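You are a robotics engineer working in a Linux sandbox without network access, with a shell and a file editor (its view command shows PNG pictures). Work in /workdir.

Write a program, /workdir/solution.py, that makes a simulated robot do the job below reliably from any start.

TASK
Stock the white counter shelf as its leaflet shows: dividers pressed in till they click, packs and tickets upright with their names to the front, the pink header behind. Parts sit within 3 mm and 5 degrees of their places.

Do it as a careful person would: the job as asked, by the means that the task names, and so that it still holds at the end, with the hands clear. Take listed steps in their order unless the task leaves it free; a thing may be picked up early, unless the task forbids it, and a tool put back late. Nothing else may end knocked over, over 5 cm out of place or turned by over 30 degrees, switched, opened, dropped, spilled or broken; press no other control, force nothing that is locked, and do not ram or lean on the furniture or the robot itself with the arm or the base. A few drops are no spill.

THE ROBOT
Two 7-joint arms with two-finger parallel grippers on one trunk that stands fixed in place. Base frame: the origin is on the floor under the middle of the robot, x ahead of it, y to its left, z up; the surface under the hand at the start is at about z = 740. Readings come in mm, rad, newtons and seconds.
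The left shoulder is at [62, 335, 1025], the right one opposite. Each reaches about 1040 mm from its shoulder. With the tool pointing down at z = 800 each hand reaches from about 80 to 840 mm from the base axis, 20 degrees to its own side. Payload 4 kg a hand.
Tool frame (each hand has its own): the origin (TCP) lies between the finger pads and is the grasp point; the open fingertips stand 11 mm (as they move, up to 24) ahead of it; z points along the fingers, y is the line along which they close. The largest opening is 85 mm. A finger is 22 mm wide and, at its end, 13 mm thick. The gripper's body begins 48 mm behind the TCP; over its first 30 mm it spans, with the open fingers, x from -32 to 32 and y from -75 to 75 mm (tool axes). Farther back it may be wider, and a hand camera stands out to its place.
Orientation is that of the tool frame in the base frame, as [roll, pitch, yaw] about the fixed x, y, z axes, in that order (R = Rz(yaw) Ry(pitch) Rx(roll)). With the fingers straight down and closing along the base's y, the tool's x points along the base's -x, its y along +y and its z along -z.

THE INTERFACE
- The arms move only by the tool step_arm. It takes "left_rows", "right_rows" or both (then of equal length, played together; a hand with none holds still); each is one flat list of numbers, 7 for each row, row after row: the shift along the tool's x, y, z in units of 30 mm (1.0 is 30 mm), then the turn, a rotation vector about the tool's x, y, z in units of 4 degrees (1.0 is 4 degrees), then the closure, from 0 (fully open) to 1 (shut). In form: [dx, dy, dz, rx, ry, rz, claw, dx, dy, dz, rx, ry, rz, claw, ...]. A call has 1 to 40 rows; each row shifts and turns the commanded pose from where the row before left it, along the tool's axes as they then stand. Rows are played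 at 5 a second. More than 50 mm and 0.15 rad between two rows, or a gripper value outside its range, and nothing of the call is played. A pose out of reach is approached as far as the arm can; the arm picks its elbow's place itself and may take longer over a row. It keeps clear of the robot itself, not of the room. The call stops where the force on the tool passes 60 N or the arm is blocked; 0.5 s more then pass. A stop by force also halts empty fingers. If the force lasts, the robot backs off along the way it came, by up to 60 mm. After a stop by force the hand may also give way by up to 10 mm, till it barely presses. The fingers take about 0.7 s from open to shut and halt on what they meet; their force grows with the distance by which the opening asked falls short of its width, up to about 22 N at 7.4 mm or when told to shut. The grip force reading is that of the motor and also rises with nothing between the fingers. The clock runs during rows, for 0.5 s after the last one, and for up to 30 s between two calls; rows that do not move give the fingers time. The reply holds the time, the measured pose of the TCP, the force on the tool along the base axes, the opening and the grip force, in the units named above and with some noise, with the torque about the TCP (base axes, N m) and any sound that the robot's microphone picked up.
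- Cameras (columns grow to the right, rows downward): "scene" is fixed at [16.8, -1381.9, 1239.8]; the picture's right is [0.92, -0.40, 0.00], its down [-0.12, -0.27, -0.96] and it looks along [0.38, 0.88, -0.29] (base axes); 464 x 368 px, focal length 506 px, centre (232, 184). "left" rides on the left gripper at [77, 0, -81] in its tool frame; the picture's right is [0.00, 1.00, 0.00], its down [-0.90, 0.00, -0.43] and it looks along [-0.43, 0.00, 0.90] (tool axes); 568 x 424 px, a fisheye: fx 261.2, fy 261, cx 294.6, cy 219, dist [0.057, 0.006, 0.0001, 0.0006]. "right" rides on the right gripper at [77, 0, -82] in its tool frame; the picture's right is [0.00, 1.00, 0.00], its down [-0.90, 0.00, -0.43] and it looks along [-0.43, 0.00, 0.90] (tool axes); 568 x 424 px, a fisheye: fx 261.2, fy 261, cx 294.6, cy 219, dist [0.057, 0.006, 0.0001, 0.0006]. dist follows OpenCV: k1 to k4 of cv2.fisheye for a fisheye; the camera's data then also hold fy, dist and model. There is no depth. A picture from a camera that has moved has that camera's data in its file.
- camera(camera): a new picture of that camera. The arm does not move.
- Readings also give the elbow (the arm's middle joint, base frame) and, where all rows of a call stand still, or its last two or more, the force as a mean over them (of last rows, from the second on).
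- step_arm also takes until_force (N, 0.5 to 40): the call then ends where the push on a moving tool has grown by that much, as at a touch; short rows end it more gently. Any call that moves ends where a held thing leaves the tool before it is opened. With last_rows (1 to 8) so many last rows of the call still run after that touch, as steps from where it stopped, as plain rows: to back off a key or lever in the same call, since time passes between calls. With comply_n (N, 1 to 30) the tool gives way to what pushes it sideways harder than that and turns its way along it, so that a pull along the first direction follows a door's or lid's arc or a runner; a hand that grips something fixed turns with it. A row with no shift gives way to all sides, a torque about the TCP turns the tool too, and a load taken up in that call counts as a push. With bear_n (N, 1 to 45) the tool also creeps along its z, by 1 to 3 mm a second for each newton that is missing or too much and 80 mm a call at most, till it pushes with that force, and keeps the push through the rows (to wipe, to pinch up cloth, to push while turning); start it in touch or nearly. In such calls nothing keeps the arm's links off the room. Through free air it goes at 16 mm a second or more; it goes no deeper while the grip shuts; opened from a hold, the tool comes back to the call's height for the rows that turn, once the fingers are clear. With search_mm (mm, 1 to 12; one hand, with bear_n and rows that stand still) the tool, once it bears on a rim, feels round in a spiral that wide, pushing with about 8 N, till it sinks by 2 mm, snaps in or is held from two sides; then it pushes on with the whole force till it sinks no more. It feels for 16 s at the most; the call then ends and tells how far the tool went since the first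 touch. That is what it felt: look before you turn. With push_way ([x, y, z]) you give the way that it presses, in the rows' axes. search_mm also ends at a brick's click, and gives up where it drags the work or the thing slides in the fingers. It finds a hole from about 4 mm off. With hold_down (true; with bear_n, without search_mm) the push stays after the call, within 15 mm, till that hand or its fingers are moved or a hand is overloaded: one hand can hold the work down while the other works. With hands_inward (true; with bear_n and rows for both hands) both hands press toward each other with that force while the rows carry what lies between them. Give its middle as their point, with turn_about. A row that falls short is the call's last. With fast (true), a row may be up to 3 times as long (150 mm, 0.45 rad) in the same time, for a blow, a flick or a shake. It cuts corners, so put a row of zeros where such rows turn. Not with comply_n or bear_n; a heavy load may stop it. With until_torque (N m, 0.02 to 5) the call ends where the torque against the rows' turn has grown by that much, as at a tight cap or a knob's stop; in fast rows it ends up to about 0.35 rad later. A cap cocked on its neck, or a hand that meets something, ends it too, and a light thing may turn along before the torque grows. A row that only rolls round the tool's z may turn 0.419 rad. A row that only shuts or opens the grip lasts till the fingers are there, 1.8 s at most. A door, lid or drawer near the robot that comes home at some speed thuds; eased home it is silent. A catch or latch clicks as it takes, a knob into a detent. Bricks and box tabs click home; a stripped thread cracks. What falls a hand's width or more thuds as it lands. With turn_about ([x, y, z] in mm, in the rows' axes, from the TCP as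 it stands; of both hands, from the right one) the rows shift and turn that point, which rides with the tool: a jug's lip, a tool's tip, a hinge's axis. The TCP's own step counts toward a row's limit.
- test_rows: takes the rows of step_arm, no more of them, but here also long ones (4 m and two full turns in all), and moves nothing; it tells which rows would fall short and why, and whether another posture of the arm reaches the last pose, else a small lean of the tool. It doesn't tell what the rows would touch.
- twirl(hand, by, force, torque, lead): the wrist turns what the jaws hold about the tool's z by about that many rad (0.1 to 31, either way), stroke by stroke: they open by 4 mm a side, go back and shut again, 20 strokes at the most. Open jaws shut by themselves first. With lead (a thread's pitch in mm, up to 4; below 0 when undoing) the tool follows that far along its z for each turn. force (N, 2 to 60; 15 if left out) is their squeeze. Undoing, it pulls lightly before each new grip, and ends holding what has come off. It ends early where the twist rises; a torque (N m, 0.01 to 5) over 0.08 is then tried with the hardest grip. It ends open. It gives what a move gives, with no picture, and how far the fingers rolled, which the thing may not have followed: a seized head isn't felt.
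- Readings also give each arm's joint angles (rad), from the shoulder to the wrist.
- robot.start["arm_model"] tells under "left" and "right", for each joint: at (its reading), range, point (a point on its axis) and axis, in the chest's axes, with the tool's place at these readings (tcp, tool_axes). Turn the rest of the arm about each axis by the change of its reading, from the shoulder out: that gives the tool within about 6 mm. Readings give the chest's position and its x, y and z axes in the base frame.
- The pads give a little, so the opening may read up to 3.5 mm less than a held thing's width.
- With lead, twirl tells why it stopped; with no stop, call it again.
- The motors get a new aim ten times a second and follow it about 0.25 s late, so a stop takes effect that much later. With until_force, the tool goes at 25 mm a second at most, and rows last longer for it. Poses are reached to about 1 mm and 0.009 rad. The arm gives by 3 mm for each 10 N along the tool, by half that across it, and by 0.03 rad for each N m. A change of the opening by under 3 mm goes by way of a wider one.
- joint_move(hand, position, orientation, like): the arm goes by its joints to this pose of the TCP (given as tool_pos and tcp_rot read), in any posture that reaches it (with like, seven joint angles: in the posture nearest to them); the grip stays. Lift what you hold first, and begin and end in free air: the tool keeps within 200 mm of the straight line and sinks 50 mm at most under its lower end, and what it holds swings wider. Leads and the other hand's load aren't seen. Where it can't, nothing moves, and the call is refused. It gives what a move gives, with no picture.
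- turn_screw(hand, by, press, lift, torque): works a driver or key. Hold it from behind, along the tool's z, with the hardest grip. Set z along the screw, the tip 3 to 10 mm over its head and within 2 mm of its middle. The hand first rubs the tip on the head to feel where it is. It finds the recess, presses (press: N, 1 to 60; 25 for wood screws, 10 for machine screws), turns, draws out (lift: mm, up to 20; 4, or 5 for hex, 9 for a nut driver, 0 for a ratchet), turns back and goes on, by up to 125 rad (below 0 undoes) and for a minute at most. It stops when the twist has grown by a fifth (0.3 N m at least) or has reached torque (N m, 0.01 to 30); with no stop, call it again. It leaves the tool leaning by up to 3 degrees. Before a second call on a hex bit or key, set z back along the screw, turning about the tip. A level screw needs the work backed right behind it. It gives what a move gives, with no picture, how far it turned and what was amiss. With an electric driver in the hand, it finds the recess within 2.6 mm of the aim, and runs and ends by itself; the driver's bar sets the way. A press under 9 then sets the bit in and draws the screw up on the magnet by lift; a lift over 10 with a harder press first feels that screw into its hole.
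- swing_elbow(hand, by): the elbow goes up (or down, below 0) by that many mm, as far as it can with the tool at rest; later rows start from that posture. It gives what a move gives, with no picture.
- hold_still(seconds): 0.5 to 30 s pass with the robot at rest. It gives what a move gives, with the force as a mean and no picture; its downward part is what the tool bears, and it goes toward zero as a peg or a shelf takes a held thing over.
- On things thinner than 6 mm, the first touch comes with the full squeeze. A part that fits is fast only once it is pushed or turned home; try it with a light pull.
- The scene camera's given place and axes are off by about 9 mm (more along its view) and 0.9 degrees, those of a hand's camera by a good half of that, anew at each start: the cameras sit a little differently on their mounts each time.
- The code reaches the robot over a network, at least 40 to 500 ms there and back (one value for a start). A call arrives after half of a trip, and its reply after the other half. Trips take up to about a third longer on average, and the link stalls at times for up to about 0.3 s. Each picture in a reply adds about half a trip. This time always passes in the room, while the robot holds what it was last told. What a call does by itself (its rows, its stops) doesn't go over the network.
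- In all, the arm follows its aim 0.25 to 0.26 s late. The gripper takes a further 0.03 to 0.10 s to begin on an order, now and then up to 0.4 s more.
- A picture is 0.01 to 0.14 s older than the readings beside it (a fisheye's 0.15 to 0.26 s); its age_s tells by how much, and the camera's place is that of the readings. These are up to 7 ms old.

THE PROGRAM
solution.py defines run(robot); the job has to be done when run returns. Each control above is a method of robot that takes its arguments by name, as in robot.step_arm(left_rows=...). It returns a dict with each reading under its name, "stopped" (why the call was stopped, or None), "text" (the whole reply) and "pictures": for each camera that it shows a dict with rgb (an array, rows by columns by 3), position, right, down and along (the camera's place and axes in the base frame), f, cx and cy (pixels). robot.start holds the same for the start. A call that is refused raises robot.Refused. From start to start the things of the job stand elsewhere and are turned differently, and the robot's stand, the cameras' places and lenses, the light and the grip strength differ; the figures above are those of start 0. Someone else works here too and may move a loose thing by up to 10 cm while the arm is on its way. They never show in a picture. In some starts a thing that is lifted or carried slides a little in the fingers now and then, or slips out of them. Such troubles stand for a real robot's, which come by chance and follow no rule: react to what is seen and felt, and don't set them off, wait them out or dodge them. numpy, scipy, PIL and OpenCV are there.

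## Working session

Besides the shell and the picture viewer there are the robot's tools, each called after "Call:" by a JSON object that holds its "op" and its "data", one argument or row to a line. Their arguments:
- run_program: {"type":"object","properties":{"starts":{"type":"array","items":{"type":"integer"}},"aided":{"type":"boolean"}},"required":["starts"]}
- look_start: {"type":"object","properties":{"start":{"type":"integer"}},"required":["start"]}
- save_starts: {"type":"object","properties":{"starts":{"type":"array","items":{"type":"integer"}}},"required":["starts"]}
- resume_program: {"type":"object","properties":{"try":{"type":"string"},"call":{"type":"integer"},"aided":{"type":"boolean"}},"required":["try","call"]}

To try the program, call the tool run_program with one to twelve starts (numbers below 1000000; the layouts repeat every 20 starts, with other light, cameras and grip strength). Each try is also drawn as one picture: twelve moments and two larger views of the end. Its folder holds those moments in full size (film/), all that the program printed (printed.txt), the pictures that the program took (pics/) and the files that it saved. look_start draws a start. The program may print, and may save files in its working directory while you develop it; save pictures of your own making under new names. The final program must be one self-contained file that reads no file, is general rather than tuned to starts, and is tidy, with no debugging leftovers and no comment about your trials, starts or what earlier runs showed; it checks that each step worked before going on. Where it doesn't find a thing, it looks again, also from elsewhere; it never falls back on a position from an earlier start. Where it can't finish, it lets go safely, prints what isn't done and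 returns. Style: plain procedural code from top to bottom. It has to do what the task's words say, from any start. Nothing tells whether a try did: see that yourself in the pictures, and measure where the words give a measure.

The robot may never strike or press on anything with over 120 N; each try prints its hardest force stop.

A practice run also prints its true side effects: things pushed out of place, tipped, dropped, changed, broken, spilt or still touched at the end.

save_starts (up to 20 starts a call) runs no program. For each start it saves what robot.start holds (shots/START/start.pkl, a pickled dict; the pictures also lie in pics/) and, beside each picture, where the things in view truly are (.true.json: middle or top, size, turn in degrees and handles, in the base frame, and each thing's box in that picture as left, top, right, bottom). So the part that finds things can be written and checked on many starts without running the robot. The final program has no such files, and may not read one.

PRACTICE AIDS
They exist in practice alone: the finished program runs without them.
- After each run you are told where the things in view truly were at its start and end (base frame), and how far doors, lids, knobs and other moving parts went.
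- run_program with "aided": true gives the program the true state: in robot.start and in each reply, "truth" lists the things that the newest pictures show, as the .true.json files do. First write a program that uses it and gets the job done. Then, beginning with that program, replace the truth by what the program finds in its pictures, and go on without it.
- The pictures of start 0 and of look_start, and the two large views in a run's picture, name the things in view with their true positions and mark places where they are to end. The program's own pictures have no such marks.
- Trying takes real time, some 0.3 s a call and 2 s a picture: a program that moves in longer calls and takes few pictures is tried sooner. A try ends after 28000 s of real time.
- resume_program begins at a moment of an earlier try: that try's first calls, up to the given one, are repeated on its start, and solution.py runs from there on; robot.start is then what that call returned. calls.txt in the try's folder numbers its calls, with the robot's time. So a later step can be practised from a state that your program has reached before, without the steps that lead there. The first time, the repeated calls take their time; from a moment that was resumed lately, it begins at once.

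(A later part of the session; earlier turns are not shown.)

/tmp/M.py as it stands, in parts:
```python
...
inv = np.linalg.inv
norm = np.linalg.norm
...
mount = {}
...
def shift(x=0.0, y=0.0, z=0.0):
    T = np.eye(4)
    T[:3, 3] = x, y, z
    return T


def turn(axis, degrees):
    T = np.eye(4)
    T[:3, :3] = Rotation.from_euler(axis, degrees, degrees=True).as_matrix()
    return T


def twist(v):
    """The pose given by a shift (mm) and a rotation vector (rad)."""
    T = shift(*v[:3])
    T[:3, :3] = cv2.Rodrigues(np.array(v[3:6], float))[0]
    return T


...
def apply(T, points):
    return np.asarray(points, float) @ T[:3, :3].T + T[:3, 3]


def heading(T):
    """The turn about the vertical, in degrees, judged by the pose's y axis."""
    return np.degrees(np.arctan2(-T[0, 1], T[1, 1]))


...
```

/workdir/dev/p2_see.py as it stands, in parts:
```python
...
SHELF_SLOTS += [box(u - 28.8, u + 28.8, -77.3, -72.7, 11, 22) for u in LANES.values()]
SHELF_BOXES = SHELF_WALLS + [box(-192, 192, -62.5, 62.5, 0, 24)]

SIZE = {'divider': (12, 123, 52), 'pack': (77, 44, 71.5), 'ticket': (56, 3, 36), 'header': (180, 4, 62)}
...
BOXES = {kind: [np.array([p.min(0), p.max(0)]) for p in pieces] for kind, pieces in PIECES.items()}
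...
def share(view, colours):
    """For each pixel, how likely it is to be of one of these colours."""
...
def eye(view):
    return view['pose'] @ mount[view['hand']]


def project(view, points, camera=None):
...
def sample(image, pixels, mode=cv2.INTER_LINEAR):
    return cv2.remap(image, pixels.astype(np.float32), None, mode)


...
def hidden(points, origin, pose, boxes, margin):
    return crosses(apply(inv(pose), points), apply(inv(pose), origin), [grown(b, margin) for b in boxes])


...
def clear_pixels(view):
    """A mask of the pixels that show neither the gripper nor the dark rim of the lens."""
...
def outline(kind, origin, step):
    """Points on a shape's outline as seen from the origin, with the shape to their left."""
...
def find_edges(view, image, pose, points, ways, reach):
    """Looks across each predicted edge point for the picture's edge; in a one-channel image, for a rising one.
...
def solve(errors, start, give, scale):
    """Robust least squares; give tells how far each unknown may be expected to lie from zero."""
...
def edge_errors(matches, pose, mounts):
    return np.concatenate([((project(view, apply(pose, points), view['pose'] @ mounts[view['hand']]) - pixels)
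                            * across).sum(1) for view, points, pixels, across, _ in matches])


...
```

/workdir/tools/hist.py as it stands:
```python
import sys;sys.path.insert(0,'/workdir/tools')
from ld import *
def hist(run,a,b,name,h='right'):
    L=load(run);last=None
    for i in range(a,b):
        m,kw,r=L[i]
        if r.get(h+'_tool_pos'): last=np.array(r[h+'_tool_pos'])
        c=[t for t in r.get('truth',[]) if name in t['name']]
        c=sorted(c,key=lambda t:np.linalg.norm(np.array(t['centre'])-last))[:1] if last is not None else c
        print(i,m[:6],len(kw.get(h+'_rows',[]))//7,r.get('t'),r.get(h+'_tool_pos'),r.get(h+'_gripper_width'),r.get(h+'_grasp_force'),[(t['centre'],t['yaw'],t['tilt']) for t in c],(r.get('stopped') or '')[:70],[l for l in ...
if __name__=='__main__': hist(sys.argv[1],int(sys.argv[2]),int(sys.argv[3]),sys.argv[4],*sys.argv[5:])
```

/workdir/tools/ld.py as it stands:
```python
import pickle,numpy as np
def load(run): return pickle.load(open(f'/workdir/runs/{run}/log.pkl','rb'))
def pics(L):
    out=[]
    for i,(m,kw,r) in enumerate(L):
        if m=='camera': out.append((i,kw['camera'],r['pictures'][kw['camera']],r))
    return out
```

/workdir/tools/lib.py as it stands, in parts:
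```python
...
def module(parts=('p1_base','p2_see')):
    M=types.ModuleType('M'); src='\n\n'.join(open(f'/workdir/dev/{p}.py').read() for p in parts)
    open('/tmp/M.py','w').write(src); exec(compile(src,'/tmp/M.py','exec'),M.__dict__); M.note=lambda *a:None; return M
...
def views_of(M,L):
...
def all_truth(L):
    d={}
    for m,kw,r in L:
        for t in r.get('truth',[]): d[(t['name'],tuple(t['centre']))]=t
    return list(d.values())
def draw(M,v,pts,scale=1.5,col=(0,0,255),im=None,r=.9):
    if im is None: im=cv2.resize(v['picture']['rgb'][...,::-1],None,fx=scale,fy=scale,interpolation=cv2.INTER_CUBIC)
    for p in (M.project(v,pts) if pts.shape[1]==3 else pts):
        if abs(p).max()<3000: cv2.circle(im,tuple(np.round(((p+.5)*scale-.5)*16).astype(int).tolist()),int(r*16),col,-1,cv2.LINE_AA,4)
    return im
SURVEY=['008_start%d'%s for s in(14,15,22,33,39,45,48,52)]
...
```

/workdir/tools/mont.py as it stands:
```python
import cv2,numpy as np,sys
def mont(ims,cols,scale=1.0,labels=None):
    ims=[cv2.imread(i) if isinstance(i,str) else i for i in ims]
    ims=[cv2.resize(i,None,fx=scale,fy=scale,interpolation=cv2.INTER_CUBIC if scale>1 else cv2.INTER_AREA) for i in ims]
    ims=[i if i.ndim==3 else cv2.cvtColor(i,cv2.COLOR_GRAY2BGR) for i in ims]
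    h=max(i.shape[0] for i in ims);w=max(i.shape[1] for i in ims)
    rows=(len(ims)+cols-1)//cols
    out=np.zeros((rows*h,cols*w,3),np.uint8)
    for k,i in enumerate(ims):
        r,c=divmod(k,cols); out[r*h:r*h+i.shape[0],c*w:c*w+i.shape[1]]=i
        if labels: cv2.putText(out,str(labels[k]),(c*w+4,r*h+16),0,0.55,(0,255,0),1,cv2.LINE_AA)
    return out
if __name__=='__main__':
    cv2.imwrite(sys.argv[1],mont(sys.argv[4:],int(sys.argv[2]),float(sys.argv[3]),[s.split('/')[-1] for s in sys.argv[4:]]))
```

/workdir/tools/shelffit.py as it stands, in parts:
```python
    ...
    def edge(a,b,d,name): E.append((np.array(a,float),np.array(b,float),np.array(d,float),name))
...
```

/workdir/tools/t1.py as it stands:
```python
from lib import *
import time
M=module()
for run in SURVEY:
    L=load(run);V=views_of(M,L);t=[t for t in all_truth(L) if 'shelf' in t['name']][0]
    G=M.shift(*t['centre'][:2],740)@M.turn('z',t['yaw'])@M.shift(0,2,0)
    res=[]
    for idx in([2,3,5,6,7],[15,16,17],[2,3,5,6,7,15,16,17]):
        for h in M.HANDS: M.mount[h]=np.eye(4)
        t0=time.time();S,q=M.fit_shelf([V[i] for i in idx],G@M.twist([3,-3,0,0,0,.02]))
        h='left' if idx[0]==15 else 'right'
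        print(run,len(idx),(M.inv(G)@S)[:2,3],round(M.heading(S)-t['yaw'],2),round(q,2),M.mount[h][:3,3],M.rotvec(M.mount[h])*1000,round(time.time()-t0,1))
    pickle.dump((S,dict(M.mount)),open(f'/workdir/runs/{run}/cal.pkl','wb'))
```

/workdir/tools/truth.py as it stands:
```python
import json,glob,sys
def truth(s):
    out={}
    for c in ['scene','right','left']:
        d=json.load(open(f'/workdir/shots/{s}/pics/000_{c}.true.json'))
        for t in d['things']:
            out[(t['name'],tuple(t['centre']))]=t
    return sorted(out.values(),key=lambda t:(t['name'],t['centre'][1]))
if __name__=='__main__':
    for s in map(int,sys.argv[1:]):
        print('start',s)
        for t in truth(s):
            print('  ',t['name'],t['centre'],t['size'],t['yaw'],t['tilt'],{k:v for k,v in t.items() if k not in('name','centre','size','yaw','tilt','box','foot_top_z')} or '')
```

View /workdir/view/a.png

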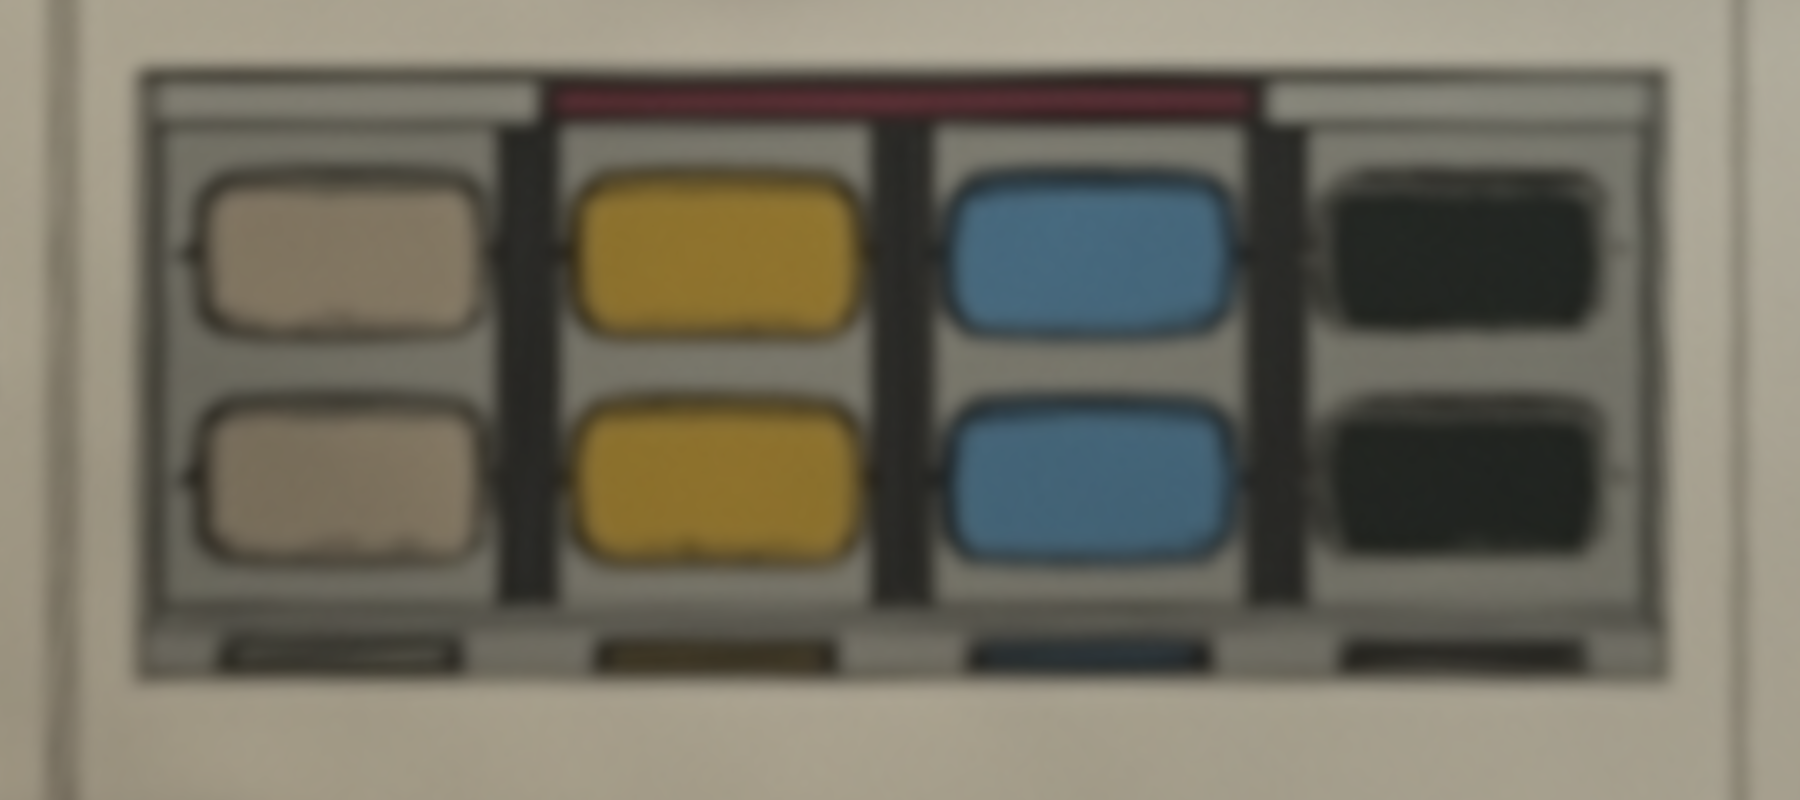

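```bash
cd /workdir && sed -n 60,110p runs/010_start0/notes.txt | cut -c1-160; python tools/hist.py 010_start0 178 197 'white travel'; sed -n 36,70p runs/009_start0/notes.txt | cut -c1-160;  python tools/hist.py 009_start0 60 80 'white travel'
```

```text
[105] pack z 90 0.0 12.5 [0.5, 0.0, 9.7]
[112] settled 4 [0.71, 0.12]
[113] pack z 87 24.5 10.0 [1.3, 0.5, 11.3]
[120] settled 4 [0.66, 0.37]
[121] pack z 84 43.8 21.8 [-0.5, 0.3, 0.2]
[124]    >> stopped in row 10 (right hand): the held thing left the tool; the commanded pose is now the measured one ['heard: thud']
[129] settled 4 [1.23, 0.34]
[132] settled 2 [0.39, 0.13]
[132] pack [47.59, 24.04, 22.3] [0.4, -0.08, -0.2] [-0.03, 0.03, 0.0] 0.1
[134] v [46.47, 24.47, 22.1] [-0.16, -0.81, -0.1] [0.0, -0.02, 0.02] 0.1
[135] v [45.9, 25.65, 22.2] [0.33, -0.58, 1.2] [-0.01, -0.0, 0.03] 0.1
[136] v [46.14, 26.76, 22.2] [-0.62, 0.27, 0.0] [-0.01, 0.01, -0.03] 0.1
[137] v [46.14, 26.76, 22.2] [-0.07, -0.6, -0.8] [-0.02, 0.02, 0.0] 0.1
[138] v [46.69, 27.79, 22.4] [-1.04, -1.06, -1.1] [-0.02, 0.02, 0.0] 0.1
[139] v [46.69, 27.79, 22.5] [-0.08, -0.3, -1.0] [-0.04, -0.01, 0.0] 0.1
[140] v [46.22, 28.97, 22.3] [-0.01, 0.1, -0.1] [-0.04, -0.01, -0.02] 0.1
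[141] v [46.37, 29.88, 22.1] [0.92, -0.35, 0.0] [0.01, -0.01, -0.01] 0.1
[142] v [46.37, 29.88, 22.2] [0.1, 0.01, -0.1] [-0.01, 0.03, 0.01] 0.1
[143] v [46.72, 30.8, 22.1] [0.22, -0.39, 0.4] [0.0, 0.0, 0.01] 0.1
[144] v [46.93, 30.61, 21.2] [-0.91, 0.15, 0.6] [0.02, 0.03, 0.02] 0.1
[145] v [46.16, 31.97, 21.2] [0.48, 0.43, 0.5] [0.02, 0.02, 0.02] 0.1
[146] v [47.17, 31.72, 21.4] [0.49, 0.23, -0.9] [0.02, -0.01, -0.04] 0.1
[151] settled 4 [0.85, 0.66]
[152] z [47.75, 25.41, 14.2] [-0.09, -0.11, -0.1] [0.0, -0.01, 0.02] 0.1
[153] open [47.58, 25.41, 14.2] [-0.09, -0.21, 0.3] [0.04, 0.03, -0.01] 47.3
[155] up [47.88, 25.43, 33.0] [-0.84, 0.76, -0.4] [0.01, 0.01, -0.02] 47.3
[157] {'name': 'white travel pack', 'centre': [412.0, -422.0, 776.0], 'size': [84.0, 44.0, 71.0], 'yaw': 171.0, 'tilt': 0, 'foot_top_z': [740.0, 811.0]}
[165] settled 4 [1.08, 0.23]
[174] settled 4 [0.61, 0.17]
[180] settled 4 [2.44, 0.29]
[180] pack [46.86, -32.59, 20.1] [2.16, 0.72, 7.4] [0.05, 0.14, -0.01] 43.5
[182] v [46.29, -32.65, 20.0] [0.42, -0.38, 9.2] [-0.03, 0.21, 0.02] 43.5
[183] v [46.18, -32.56, 19.8] [0.29, 0.12, 7.5] [-0.01, 0.2, -0.01] 43.5
[184] v [46.06, -32.49, 19.8] [1.89, -1.6, 9.5] [-0.03, 0.19, 0.06] 43.5
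[185] v [46.05, -32.19, 19.7] [1.49, -1.62, 10.5] [-0.07, 0.19, 0.0] 43.5
[186] v [46.13, -31.88, 19.4] [0.67, -1.27, 9.7] [-0.06, 0.15, 0.04] 43.5
[187] v [46.02, -31.69, 19.4] [1.11, -1.94, 7.7] [-0.04, 0.16, 0.0] 43.5
[188] v [46.19, -31.18, 19.3] [1.33, -0.53, 8.2] [-0.06, 0.18, 0.02] 43.5
[189] v [46.08, -30.98, 19.2] [1.52, -2.12, 8.5] [-0.03, 0.16, 0.04] 43.5
[190]    >> stopped in row 4 (right hand): the force on the tool changed by as much as was asked; the commanded pose now lies on the row's line, as far along as
[190] z [46.26, -30.88, 19.3] [1.8, 0.1, 0.7] [0.0, -0.01, -0.02] 43.5
[191] open [45.24, -30.63, 19.4] [0.52, -0.37, -0.2] [-0.02, -0.0, -0.04] 47.5
[193] up [46.14, -28.68, 39.3] [0.37, 0.62, 0.0] [-0.03, -0.01, 0.03] 47.5
178 step_a 3 261.1 [472.6, -199.2, 843.1] 43.5 21.7 [([473.0, -201.0, 805.0], -93.0, 20)]  []
179 step_a 3 262.3 [472.3, -198.0, 840.3] 43.5 21.6 [([472.0, -199.0, 804.0], -93.0, 17)]  []
180 step_a 3 263.6 [471.9, -196.3, 840.1] 43.5 21.5 [([472.0, -197.0, 803.0], -93.0, 16)]  []
181 camera 0 None None None None [([472.0, -197.0, 803.0], -93.0, 16)]  []
182 step_a 3 264.9 [472.1, -195.9, 840.0] 43.5 21.9 [([472.0, -197.0, 803.0], -93.0, 16)]  []
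183 step_a 3 266.1 [472.2, -195.8, 839.8] 43.5 21.8 [([472.0, -197.0, 803.0], -93.0, 16)]  []
184 step_a 3 267.3 [472.6, -195.7, 839.8] 43.5 21.9 [([472.0, -196.0, 803.0], -93.0, 16)]  []
185 step_a 3 268.5 [472.9, -195.7, 839.7] 43.5 21.5 [([473.0, -196.0, 803.0], -93.0, 15)]  []
186 step_a 3 269.8 [473.2, -195.8, 839.4] 43.5 21.2 [([473.0, -196.0, 803.0], -93.0, 15)]  []
187 step_a 3 270.9 [473.4, -195.7, 839.4] 43.5 21.6 [([473.0, -196.0, 803.0], -93.0, 15)]  []
188 step_a 3 272.2 [473.9, -195.9, 839.3] 43.5 21.6 [([474.0, -196.0, 803.0], -93.0, 15)]  []
189 step_a 3 273.4 [474.1, -195.8, 839.2] 43.5 22.0 [([474.0, -196.0, 803.0], -93.0, 15)]  []
190 step_a 8 274.7 [474.2, -195.9, 839.3] 43.5 21.1 [([474.0, -196.0, 803.0], -93.0, 15)] stopped in row 4 (right hand): the force on the tool changed by as muc []
191 step_a 2 275.9 [474.5, -194.9, 839.4] 47.5 0.1 [([475.0, -197.0, 800.0], -92.0, 8)]  []
192 camera 0 None None None None [([475.0, -197.0, 800.0], -92.0, 8)]  []
193 step_a 7 278.0 [476.4, -195.9, 859.3] 47.5 0.1 [([475.0, -197.0, 800.0], -92.0, 8)]  []
194 step_a 8 280.4 [475.6, -196.1, 919.7] 47.5 0.1 [([475.0, -197.0, 800.0], -92.0, 8)]  []
195 camera 0 None None None None [([475.0, -197.0, 800.0], -92.0, 8)]  []
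[43]    >> None ['stops so far: 3, the hardest at 66 N']
[43] pack z 80 43.9 21.7 [0.8, 0.6, 0.1]
[45]    >> None ['stops so far: 3, the hardest at 66 N']
[46]    >> None ['stops so far: 3, the hardest at 66 N']
[47]    >> None ['stops so far: 3, the hardest at 66 N']
[47] pack z 75 43.7 21.8 [-0.3, -0.6, -0.2]
[49]    >> None ['stops so far: 3, the hardest at 66 N']
[50]    >> None ['stops so far: 3, the hardest at 66 N']
[51]    >> None ['stops so far: 3, the hardest at 66 N']
[51] pack z 70 43.6 21.7 [0.5, 0.9, 2.7]
[53]    >> None ['stops so far: 3, the hardest at 66 N']
[54]    >> None ['stops so far: 3, the hardest at 66 N']
[55]    >> None ['stops so far: 3, the hardest at 66 N']
[55] pack z 60 43.1 21.3 [-0.2, 0.5, 0.4]
[57]    >> None ['stops so far: 3, the hardest at 66 N']
[58]    >> None ['stops so far: 3, the hardest at 66 N']
[59]    >> None ['stops so far: 3, the hardest at 66 N']
[59] pack z 45 43.6 22.1 [0.5, 0.3, -0.7]
[61]    >> None ['stops so far: 3, the hardest at 66 N']
[62]    >> None ['stops so far: 3, the hardest at 66 N']
[62] {'name': 'white lane ticket', 'centre': [287.0, -2.0, 766.0], 'size': [56.0, 3.0, 36.0], 'yaw': -90.0, 'tilt': 0, 'foot_top_z': [748.0, 784.0]}
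[63]    >> None ['stops so far: 3, the hardest at 66 N']
[64]    >> None ['stops so far: 3, the hardest at 66 N']
[65]    >> None ['stops so far: 3, the hardest at 66 N']
[67]    >> None ['stops so far: 3, the hardest at 66 N']
[67] ticket 56.0 21.3 [-0.1, 0.2, -0.2]
[68]    >> None ['stops so far: 3, the hardest at 66 N']
[70]    >> None ['stops so far: 3, the hardest at 66 N']
[71]    >> None ['stops so far: 3, the hardest at 66 N']
[72]    >> None ['stops so far: 3, the hardest at 66 N']
[73]    >> None ['stops so far: 3, the hardest at 66 N']
[74]    >> None ['stops so far: 3, the hardest at 66 N']
[75]    >> None ['stops so far: 3, the hardest at 66 N']
[75] settled 4 (np.float64(0.5368162670618541), np.float64(0.3060955835407206))
[77]    >> None ['stops so far: 3, the hardest at 66 N']
60 camera 0 None None None None [([542.0, 261.0, 776.0], -68.0, 0), ([411.0, -423.0, 776.0], 171.0, 0)]  []
61 step_a 2 96.5 [411.8, -422.5, 785.0] 65.7 0.1 [([411.0, -423.0, 776.0], 171.0, 0)]  []
62 step_a 10 99.1 [412.7, -422.2, 885.3] 65.7 0.0 [([411.0, -423.0, 776.0], 171.0, 0)]  []
63 step_a 2 100.6 [412.8, -422.1, 885.3] 63.9 0.0 [([411.0, -423.0, 776.0], 171.0, 0)]  []
64 step_a 31 107.4 [287.0, -1.4, 904.7] 63.9 0.1 [([542.0, 261.0, 776.0], -68.0, 0)]  []
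65 step_a 10 110.0 [287.2, -1.4, 783.4] 63.9 0.1 [([542.0, 261.0, 776.0], -68.0, 0)]  []
66 camera 0 None None None None [([542.0, 261.0, 776.0], -68.0, 0)]  []
67 step_a 2 112.1 [287.5, -1.5, 783.7] 56.0 21.3 [([542.0, 261.0, 776.0], -68.0, 0)]  []
68 step_a 10 114.7 [287.5, -3.0, 903.3] 56.0 21.5 [([542.0, 261.0, 776.0], -68.0, 0)]  []
69 camera 0 None None None None [([542.0, 261.0, 776.0], -68.0, 0)]  []
70 step_a 20 119.4 [439.4, -3.5, 799.8] 56.0 21.5 [([542.0, 261.0, 776.0], -68.0, 0)]  []
71 step_a 3 120.6 [440.0, -3.7, 799.1] 56.0 21.9 [([542.0, 261.0, 776.0], -68.0, 0)]  []
72 step_a 3 121.8 [440.1, -3.8, 800.1] 56.0 21.8 [([542.0, 261.0, 776.0], -68.0, 0)]  []
73 step_a 3 123.0 [439.9, -3.4, 800.4] 56.0 21.9 [([542.0, 261.0, 776.0], -68.0, 0)]  []
74 step_a 3 124.2 [439.0, -3.6, 799.9] 56.0 22.0 [([542.0, 261.0, 776.0], -68.0, 0)]  []
75 step_a 3 125.4 [439.7, -3.9, 800.0] 56.0 21.9 [([542.0, 261.0, 776.0], -68.0, 0)]  []
76 camera 0 None None None None [([542.0, 261.0, 776.0], -68.0, 0)]  []
77 step_a 3 126.7 [440.3, -3.7, 797.7] 56.0 21.8 [([542.0, 261.0, 776.0], -68.0, 0)]  []
78 step_a 3 127.9 [439.0, -3.5, 798.0] 56.0 21.5 [([542.0, 261.0, 776.0], -68.0, 0)]  []
79 step_a 3 129.1 [441.0, -3.6, 796.5] 56.0 21.2 [([542.0, 261.0, 776.0], -68.0, 0)]  []Traceback (most recent call last):
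  File "/workdir/tools/hist.py", line 11, in <module>
    if __name__=='__main__': hist(sys.argv[1],int(sys.argv[2]),int(sys.argv[3]),sys.argv[4],*sys.argv[5:])
                             ~~~~^^^^^^^^^^^^^^^^^^^^^^^^^^^^^^^^^^^^^^^^^^^^^^^^^^^^^^^^^^^^^^^^^^^^^^^^^
  File "/workdir/tools/hist.py", line 6, in hist
    m,kw,r=L[i]
           ~^^^
IndexError: list index out of range
```

```bash
cd /workdir && cat > /tmp/v.py <<'E'
import sys; sys.path.insert(0,'/workdir/tools')
from lib import *
L=load('012_start0')
P={i:p['rgb'][...,::-1] for i,c,p,r in pics(L)}
idx=[70,73,75,77,80,100,103,107,110]
cv2.imwrite('view/a.png',mont([P[i] for i in idx],3,1.0,idx))
E
python /tmp/v.py
```

```text
(no output)
```

View /workdir/view/a.png

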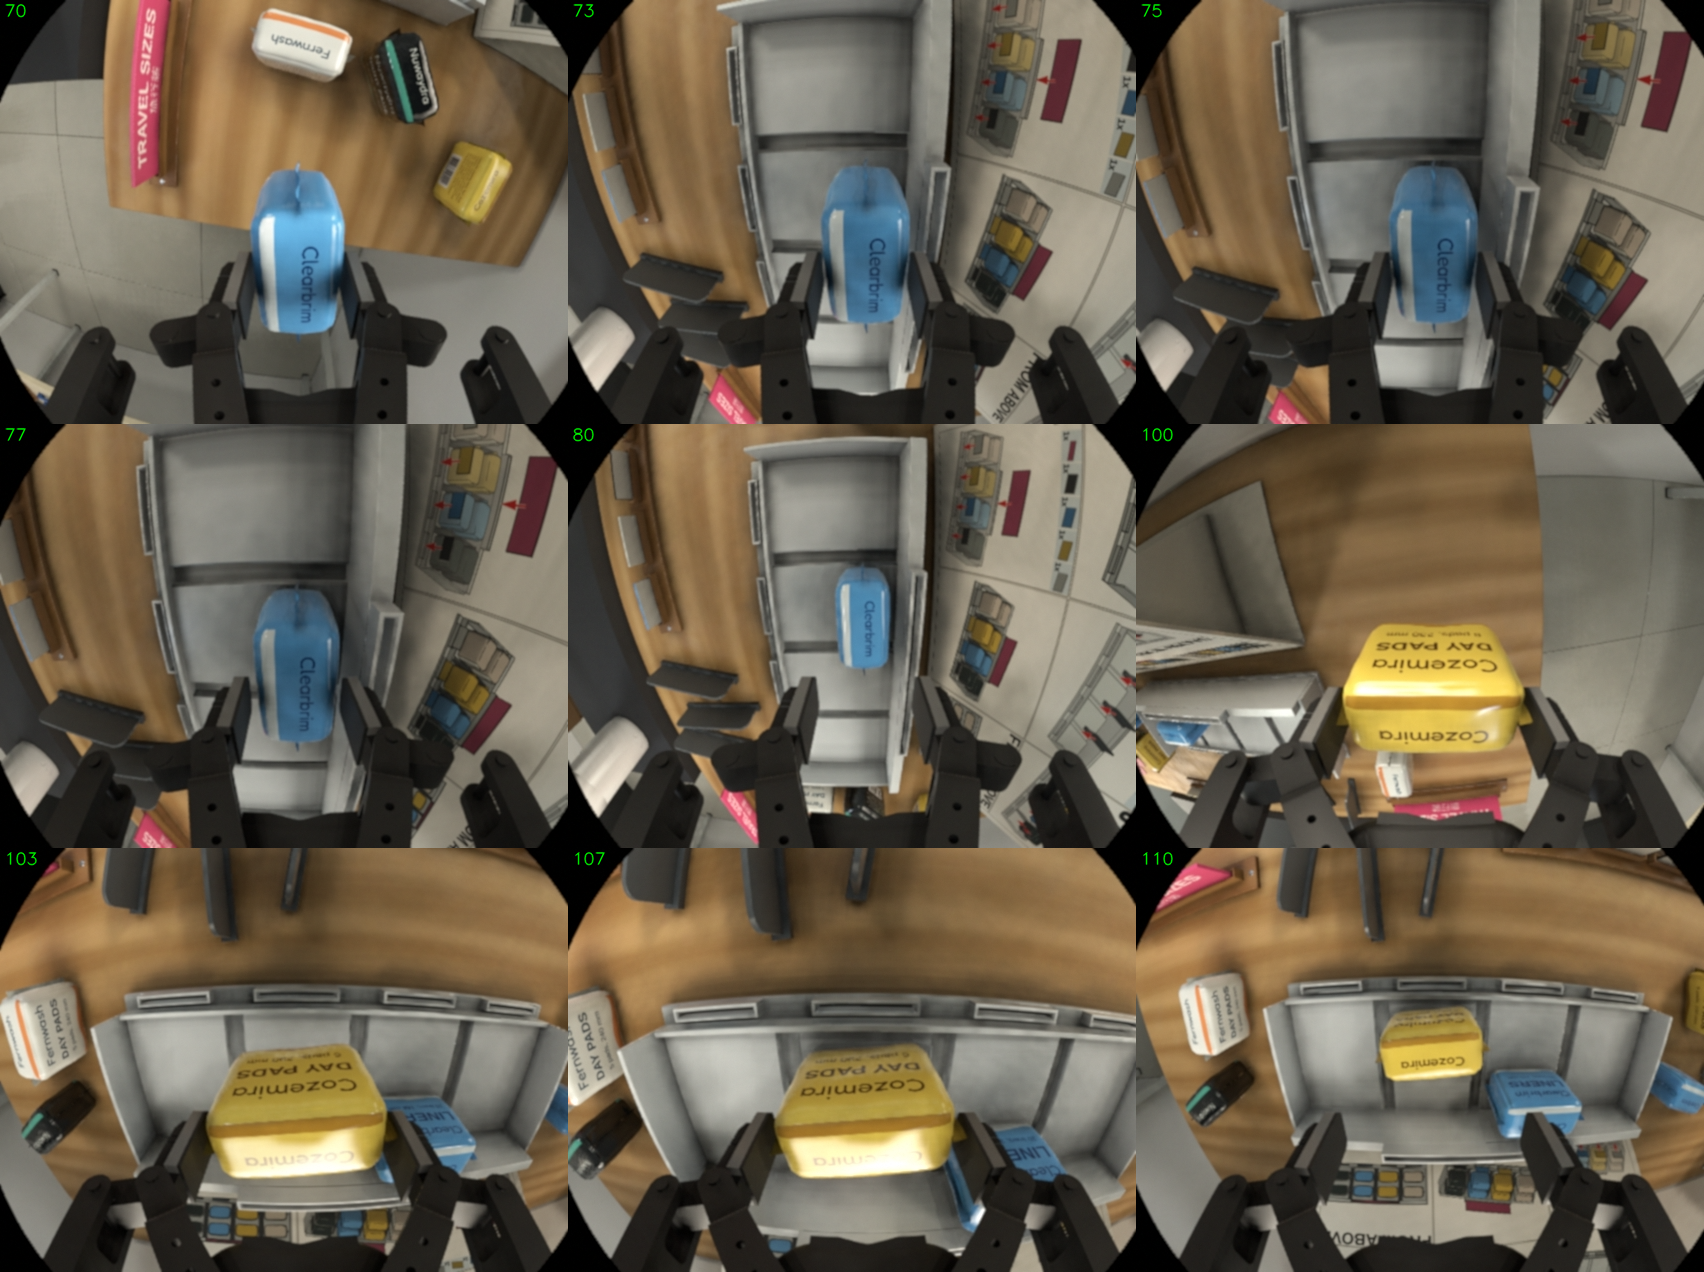

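```bash
cd /workdir && sed -i 's/box(-192, 192, -62.5, 62.5, 0, 24)/box(-192, 192, -62.5, 62.5, 0, 20)/' dev/p2_see.py && cat > tools/t5.py <<'E'
from lib import *
M=module()
ims=[]
for run in SURVEY[:6]:
    L=load(run);V=views_of(M,L);S,mt=pickle.load(open(f'/workdir/runs/{run}/cal.pkl','rb'));M.mount.update(mt)
    xs=np.arange(900,150,-2.);ys=np.arange(750,-800,-2.)
    P=np.stack([*np.meshgrid(xs,ys,indexing='ij'),np.full((len(xs),len(ys)),740.)],-1)
    best=np.zeros(P.shape[:2]);out=np.zeros(P.shape,np.uint8)
    for v in V:
        px=M.project(v,P);ok=M.sample(M.clear_pixels(v),px,0)>0
        d=M.eye(v)[:3,3]-P;w=ok*d[...,2]/np.linalg.norm(d,axis=2)
        im=M.sample(v['picture']['rgb'],px);m=w>best;out[m]=im[m][:,::-1];best=np.maximum(best,w)
    for x in range(200,900,100): cv2.line(out,(0,(900-x)//2),(2000,(900-x)//2),(0,255,0),1);cv2.putText(out,str(x),(0,(900-x)//2),0,.4,(0,255,255))
    for y in range(-700,800,100): cv2.line(out,((750-y)//2,0),((750-y)//2,900),(0,255,0),1);cv2.putText(out,str(y),((750-y)//2,12),0,.4,(0,255,255))
    ims.append(out); print(run,S[:2,3],M.heading(S),[t['centre'] for t in all_truth(L) if 'header' in t['name']])
cv2.imwrite('/workdir/view/a.png',mont(ims,2,1.2))
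E
cd tools && python t5.py; python - <<'E'
from truth import truth
import numpy as np
for s in range(20):
    T=truth(s); h=[t for t in T if 'header' in t['name']]; b=[t for t in T if 'ticket' in t['name']]; sh=[t for t in T if 'shelf' in t['name']][0]
    o=np.array(h[0]['centre'][:2])-[292,-475] if h else None
    P=np.array([t['centre'][:2] for t in T if 'pack' in t['name']]); D=np.array([t['centre'][:2] for t in T if 'divider' in t['name']])
    print(s,o,h[0]['yaw'],np.array(sh['centre'][:2])-o,sh['yaw'],'packs',(P-o).min(0),(P-o).max(0),len(P),'div',(D-o).tolist(),[tuple((np.array(t['centre'][:2])-o).astype(int).tolist()) for t in b][:2])
E
```

```text
008_start14 [ 625.931 -103.595] -89.58252027648395 [[392.0, -425.0, 779.0]]
008_start15 [ 492.613 -112.46 ] -96.66381579203974 [[292.0, -425.0, 779.0]]
008_start22 [499.691 -57.202] -81.5234571834869 [[292.0, -375.0, 779.0]]
008_start33 [ 520.655 -164.214] -93.33690196687554 [[292.0, -475.0, 779.0]]
008_start39 [ 483.547 -199.589] -85.74244214878613 [[292.0, -525.0, 779.0]]
008_start45 [ 591.849 -113.091] -87.34348990882098 [[392.0, -425.0, 779.0]]
0 [0. 0.] -90.0 [ 505. -152.] -93.0 packs [ 412. -547.] [634. 268.] 8 div [[325.0, -245.0], [307.0, -185.0]] [(287, 73), (287, -77)]
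1 [ 0. 50.] -90.0 [ 503. -144.] -90.0 packs [ 364. -550.] [621. 239.] 8 div [[312.0, -247.0], [306.0, -164.0]] [(287, 73), (287, -77)]
2 [  0. 100.] -90.0 [ 497. -157.] -82.0 packs [ 385. -560.] [630. 255.] 8 div [[303.0, -249.0], [294.0, -180.0]] [(287, 73), (287, -77)]
3 [50.  0.] -90.0 [ 524. -143.] -89.0 packs [ 349. -523.] [651. 278.] 8 div [[352.0, -254.0], [303.0, -184.0]] [(287, 73), (287, -77)]
4 [100.  50.] -90.0 [ 468. -141.] -90.0 packs [ 379. -533.] [548. 261.] 8 div [[293.0, -268.0], [282.0, -150.0]] [(287, 73), (287, -77)]
5 [100.  50.] -90.0 [ 489. -163.] -88.0 packs [ 350. -543.] [617. 273.] 8 div [[325.0, -257.0], [294.0, -213.0]] [(287, 73), (287, -77)]
6 [100.  50.] -90.0 [ 510. -147.] -88.0 packs [ 401. -566.] [584. 276.] 8 div [[346.0, -240.0], [339.0, -178.0]] [(287, 73), (287, -77)]
7 [ 0. 50.] -90.0 [ 481. -158.] -90.0 packs [ 355. -561.] [639. 225.] 8 div [[307.0, -238.0], [287.0, -183.0]] [(287, 73), (287, -77)]
8 [50. 50.] -90.0 [ 510. -158.] -93.0 packs [ 392. -552.] [563. 271.] 8 div [[313.0, -204.0], [316.0, -146.0]] [(287, 73), (287, -77)]
9 [0. 0.] -90.0 [ 491. -150.] -94.0 packs [ 371. -554.] [660. 280.] 8 div [[314.0, -260.0], [315.0, -199.0]] [(287, 73), (287, -77)]
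10 [ 0. 50.] -90.0 [ 494. -147.] -88.0 packs [ 372. -544.] [557. 246.] 8 div [[292.0, -262.0], [291.0, -183.0]] [(287, 73), (287, -77)]
11 [  0. -50.] -90.0 [ 506. -149.] -90.0 packs [ 377. -531.] [642. 222.] 8 div [[286.0, -237.0], [342.0, -156.0]] [(287, 73), (287, -77)]
12 [100. -50.] -90.0 [ 495. -155.] -90.0 packs [ 382. -575.] [646. 235.] 8 div [[319.0, -263.0], [308.0, -204.0]] [(287, 73), (287, -77)]
13 [0. 0.] -90.0 [ 519. -164.] -93.0 packs [ 367. -541.] [549. 251.] 8 div [[339.0, -232.0], [293.0, -157.0]] [(287, 73), (287, -77)]
14 [100.  50.] -90.0 [ 523. -153.] -90.0 packs [ 365. -527.] [660. 247.] 8 div [[320.0, -207.0], [350.0, -145.0]] [(287, 73), (287, -77)]
15 [ 0. 50.] -90.0 [ 490. -162.] -97.0 packs [ 370. -530.] [644. 274.] 8 div [[284.0, -223.0], [303.0, -160.0]] [(287, 73), (287, -77)]
16 [  0. 100.] -90.0 [ 495. -155.] -90.0 packs [ 373. -562.] [652. 256.] 8 div [[292.0, -237.0], [317.0, -169.0]] [(287, 73), (287, -77)]
17 [50. 50.] -90.0 [ 518. -156.] -93.0 packs [ 377. -547.] [653. 225.] 8 div [[293.0, -238.0], [310.0, -158.0]] [(287, 73), (287, -77)]
18 [ 0. 50.] -90.0 [ 513. -157.] -90.0 packs [ 361. -553.] [603. 248.] 8 div [[286.0, -257.0], [311.0, -181.0]] [(287, 73), (287, -77)]
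19 [  0. -50.] -90.0 [ 483. -149.] -86.0 packs [ 374. -553.] [644. 277.] 8 div [[307.0, -266.0], [303.0, -210.0]] [(287, 73), (287, -77)]
```

View /workdir/view/a.png

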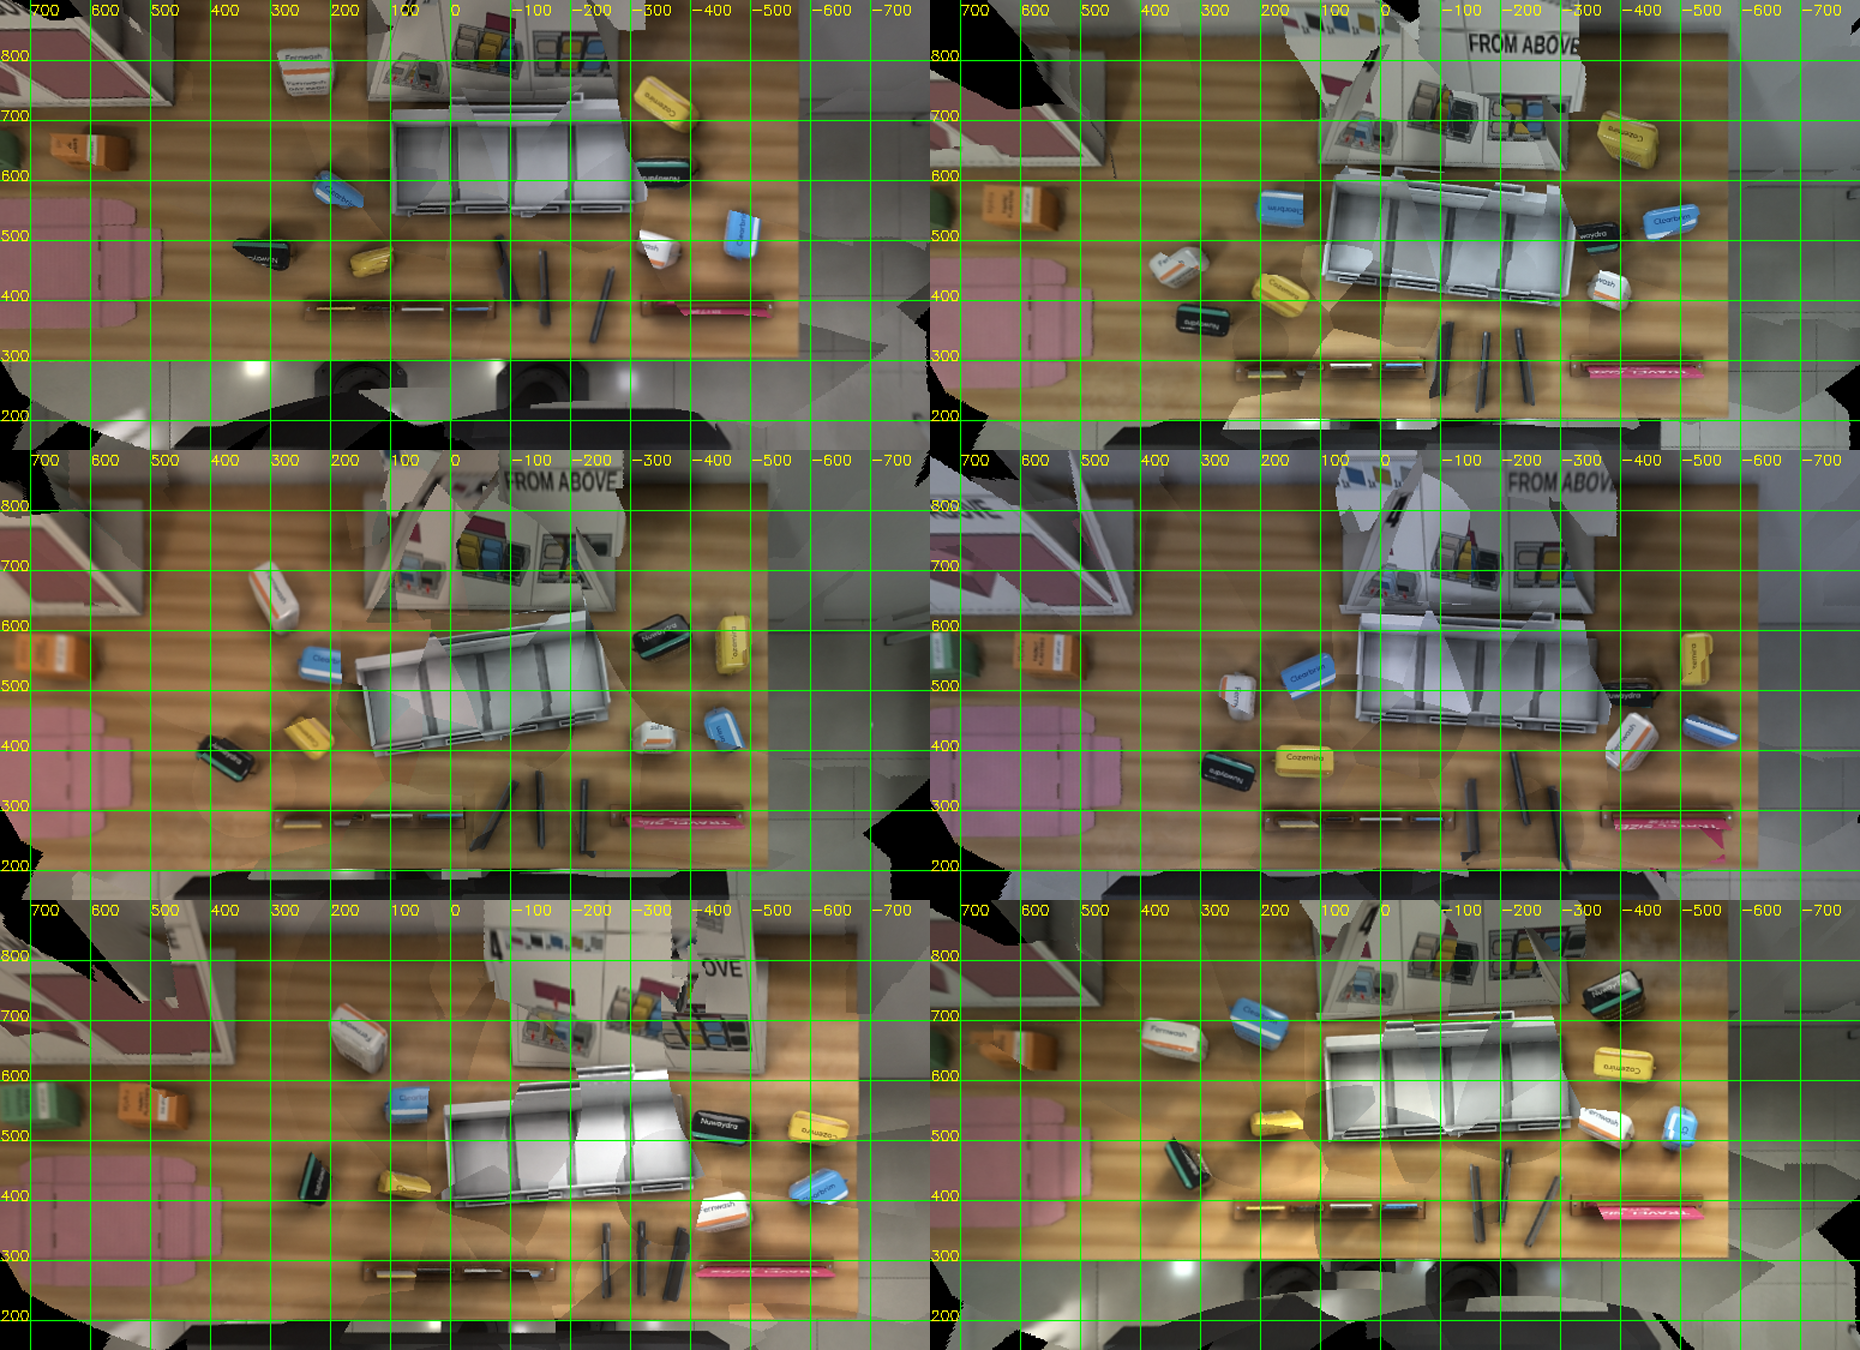

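```bash
cd /workdir && cat >> dev/p2_see.py <<'E'


def in_the_way(view, points, others):
    """Which of the points lie behind one of the other things, or next to its outline."""
    origin = eye(view)[:3, 3]
    blocked = np.zeros(len(points), bool)
    for pose, boxes in others:
        blocked |= hidden(points + 4 * (origin - points) / norm(origin - points, axis=1, keepdims=True),
                          origin, pose, boxes, 1.0)
    return blocked


def fit_part(part, views, guess, give, others=(), rough=True):
    """Fits a part's outline to the views; give is the freedom in the part's own six directions.

    Gives the pose and the share of the outline that lies on an edge."""
    x = np.zeros(6)
    for by_colour, reach in ((True, 14), (True, 8), (True, 5)) * rough + ((False, 4), (False, 3), (False, 2), (False, 1.5)):
        pose, matches = guess @ twist(x), []
        for view in views:
            points, ways = outline(part['kind'], apply(inv(pose), eye(view)[:3, 3]), 2.5)
            shown = ~in_the_way(view, apply(pose, points), others)
            image = 20 * share(view, colours_of(part)) if by_colour else view['picture']['rgb'].astype(np.float32)
            matches.append((view, *find_edges(view, image, pose, points[shown], ways[shown], reach)))
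        if sum(len(match[1]) for match in matches) < 12:
            return guess, 0.0
        x, e = solve(lambda x: edge_errors(matches, guess @ twist(x), mount), x, give, 0.3 * reach)
    return guess @ twist(x), (abs(e) < 1).sum() / sum(match[-1] for match in matches)


def colours_of(part):
    stripe = {'white': ['orange'], 'black': ['teal']}.get(part['colour'], []) if part['kind'] == 'pack' else []
    return [part['colour']] + stripe
E
cat > tools/t6.py <<'E'
from lib import *
M=module()
def tpart(t):
    n=t['name'];k=[k for k in('pack','ticket','divider','header') if k in n]
    if not k: return None
    c={'divider':'black','header':'pink'}.get(k[0],n.split()[0])
    z=t['foot_top_z'][0]+M.SIZE[k[0]][2]/2
    return dict(kind=k[0],colour=c,pose=M.shift(*t['centre'][:2],z)@M.turn('z',t['yaw']))
if __name__=='__main__':
  ims=[]
  for run in SURVEY[:int(sys.argv[2])]:
    L=load(run);V=views_of(M,L);S,mt=pickle.load(open(f'/workdir/runs/{run}/cal.pkl','rb'));M.mount.update(mt)
    P=[p for p in map(tpart,all_truth(L)) if p]
    for p in P:
        if p['kind']!=sys.argv[1]: continue
        others=[(S,M.SHELF_BOXES)]+[(q['pose'],M.BOXES[q['kind']]) for q in P if q is not p]
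        c=p['pose'][:3,3]
        vs=[v for v in V if np.linalg.norm(M.eye(v)[:3,3]-c)<330 and M.sample(M.clear_pixels(v),M.project(v,c[None,None]),0).all()]
        vs=sorted(vs,key=lambda v:np.linalg.norm(M.eye(v)[:3,3]-c))[:4]
        if not vs: continue
        T,q=M.fit_part(p,vs,p['pose']@M.twist([2,2,0,0,0,.05]),[20,20,0,0,0,.3],others)
        D=M.inv(p['pose'])@T
        print(run,p['colour'],len(vs),D[:2,3].round(1),round(M.heading(D),1),round(q,2))
        for v in vs[:2]:
            pts,_=M.outline(p['kind'],M.apply(M.inv(T),M.eye(v)[:3,3]),4)
            im=draw(M,v,M.apply(T,pts),3,r=.7);u=np.round(M.project(v,c)*3).astype(int)
            im=cv2.copyMakeBorder(im,200,200,200,200,0);ims.append(im[u[1]+20:u[1]+380,u[0]+20:u[0]+380])
  cv2.imwrite('/workdir/view/a.png',mont(ims[:20],5))
E
cd tools && python t1.py >/dev/null; python t6.py pack 3
```

```text
008_start14 white 2 [ 0.3 -0.4] 0.8 0.66
008_start14 white 4 [0.8 0.7] -0.3 0.7
008_start14 yellow 4 [-0.6 -1.6] -2.2 0.59
008_start14 yellow 4 [ 1.4 -1.6] -0.3 0.54
008_start14 blue 3 [ 0.6 -1. ] 0.7 0.88
008_start14 blue 4 [2.7 0.4] 1.3 0.59
008_start14 black 3 [-1.6  1.6] -1.2 0.53
008_start14 black 4 [-1.8 -1.1] 1.0 0.6
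008_start15 white 3 [ 1.1 -1.9] 0.9 0.68
008_start15 white 4 [-0.2  0.8] -0.2 0.73
008_start15 yellow 2 [ 0.8 -1.1] 0.3 0.72
008_start15 yellow 4 [3.  0.2] 0.3 0.64
008_start15 blue 3 [0.9 0.5] 0.5 0.71
008_start15 blue 4 [-2.5  0.5] 0.2 0.72
008_start15 black 2 [-2.1  0.1] 0.4 0.55
008_start15 black 4 [0.7 0.2] -0.9 0.54
008_start22 white 2 [ 0.1 -0.7] 1.6 0.71
008_start22 white 4 [0.  0.4] -0.5 0.64
008_start22 yellow 2 [0.5 0.1] -0.5 0.74
008_start22 yellow 4 [-0.7 -0.6] 0.8 0.65
008_start22 blue 3 [-0.2 -0.2] -0.2 0.78
008_start22 blue 4 [-0.  -1.6] -0.2 0.59
008_start22 black 2 [ 0.5 -1.3] 0.7 0.54
008_start22 black 3 [0.  3.1] 8.1 0.52
```

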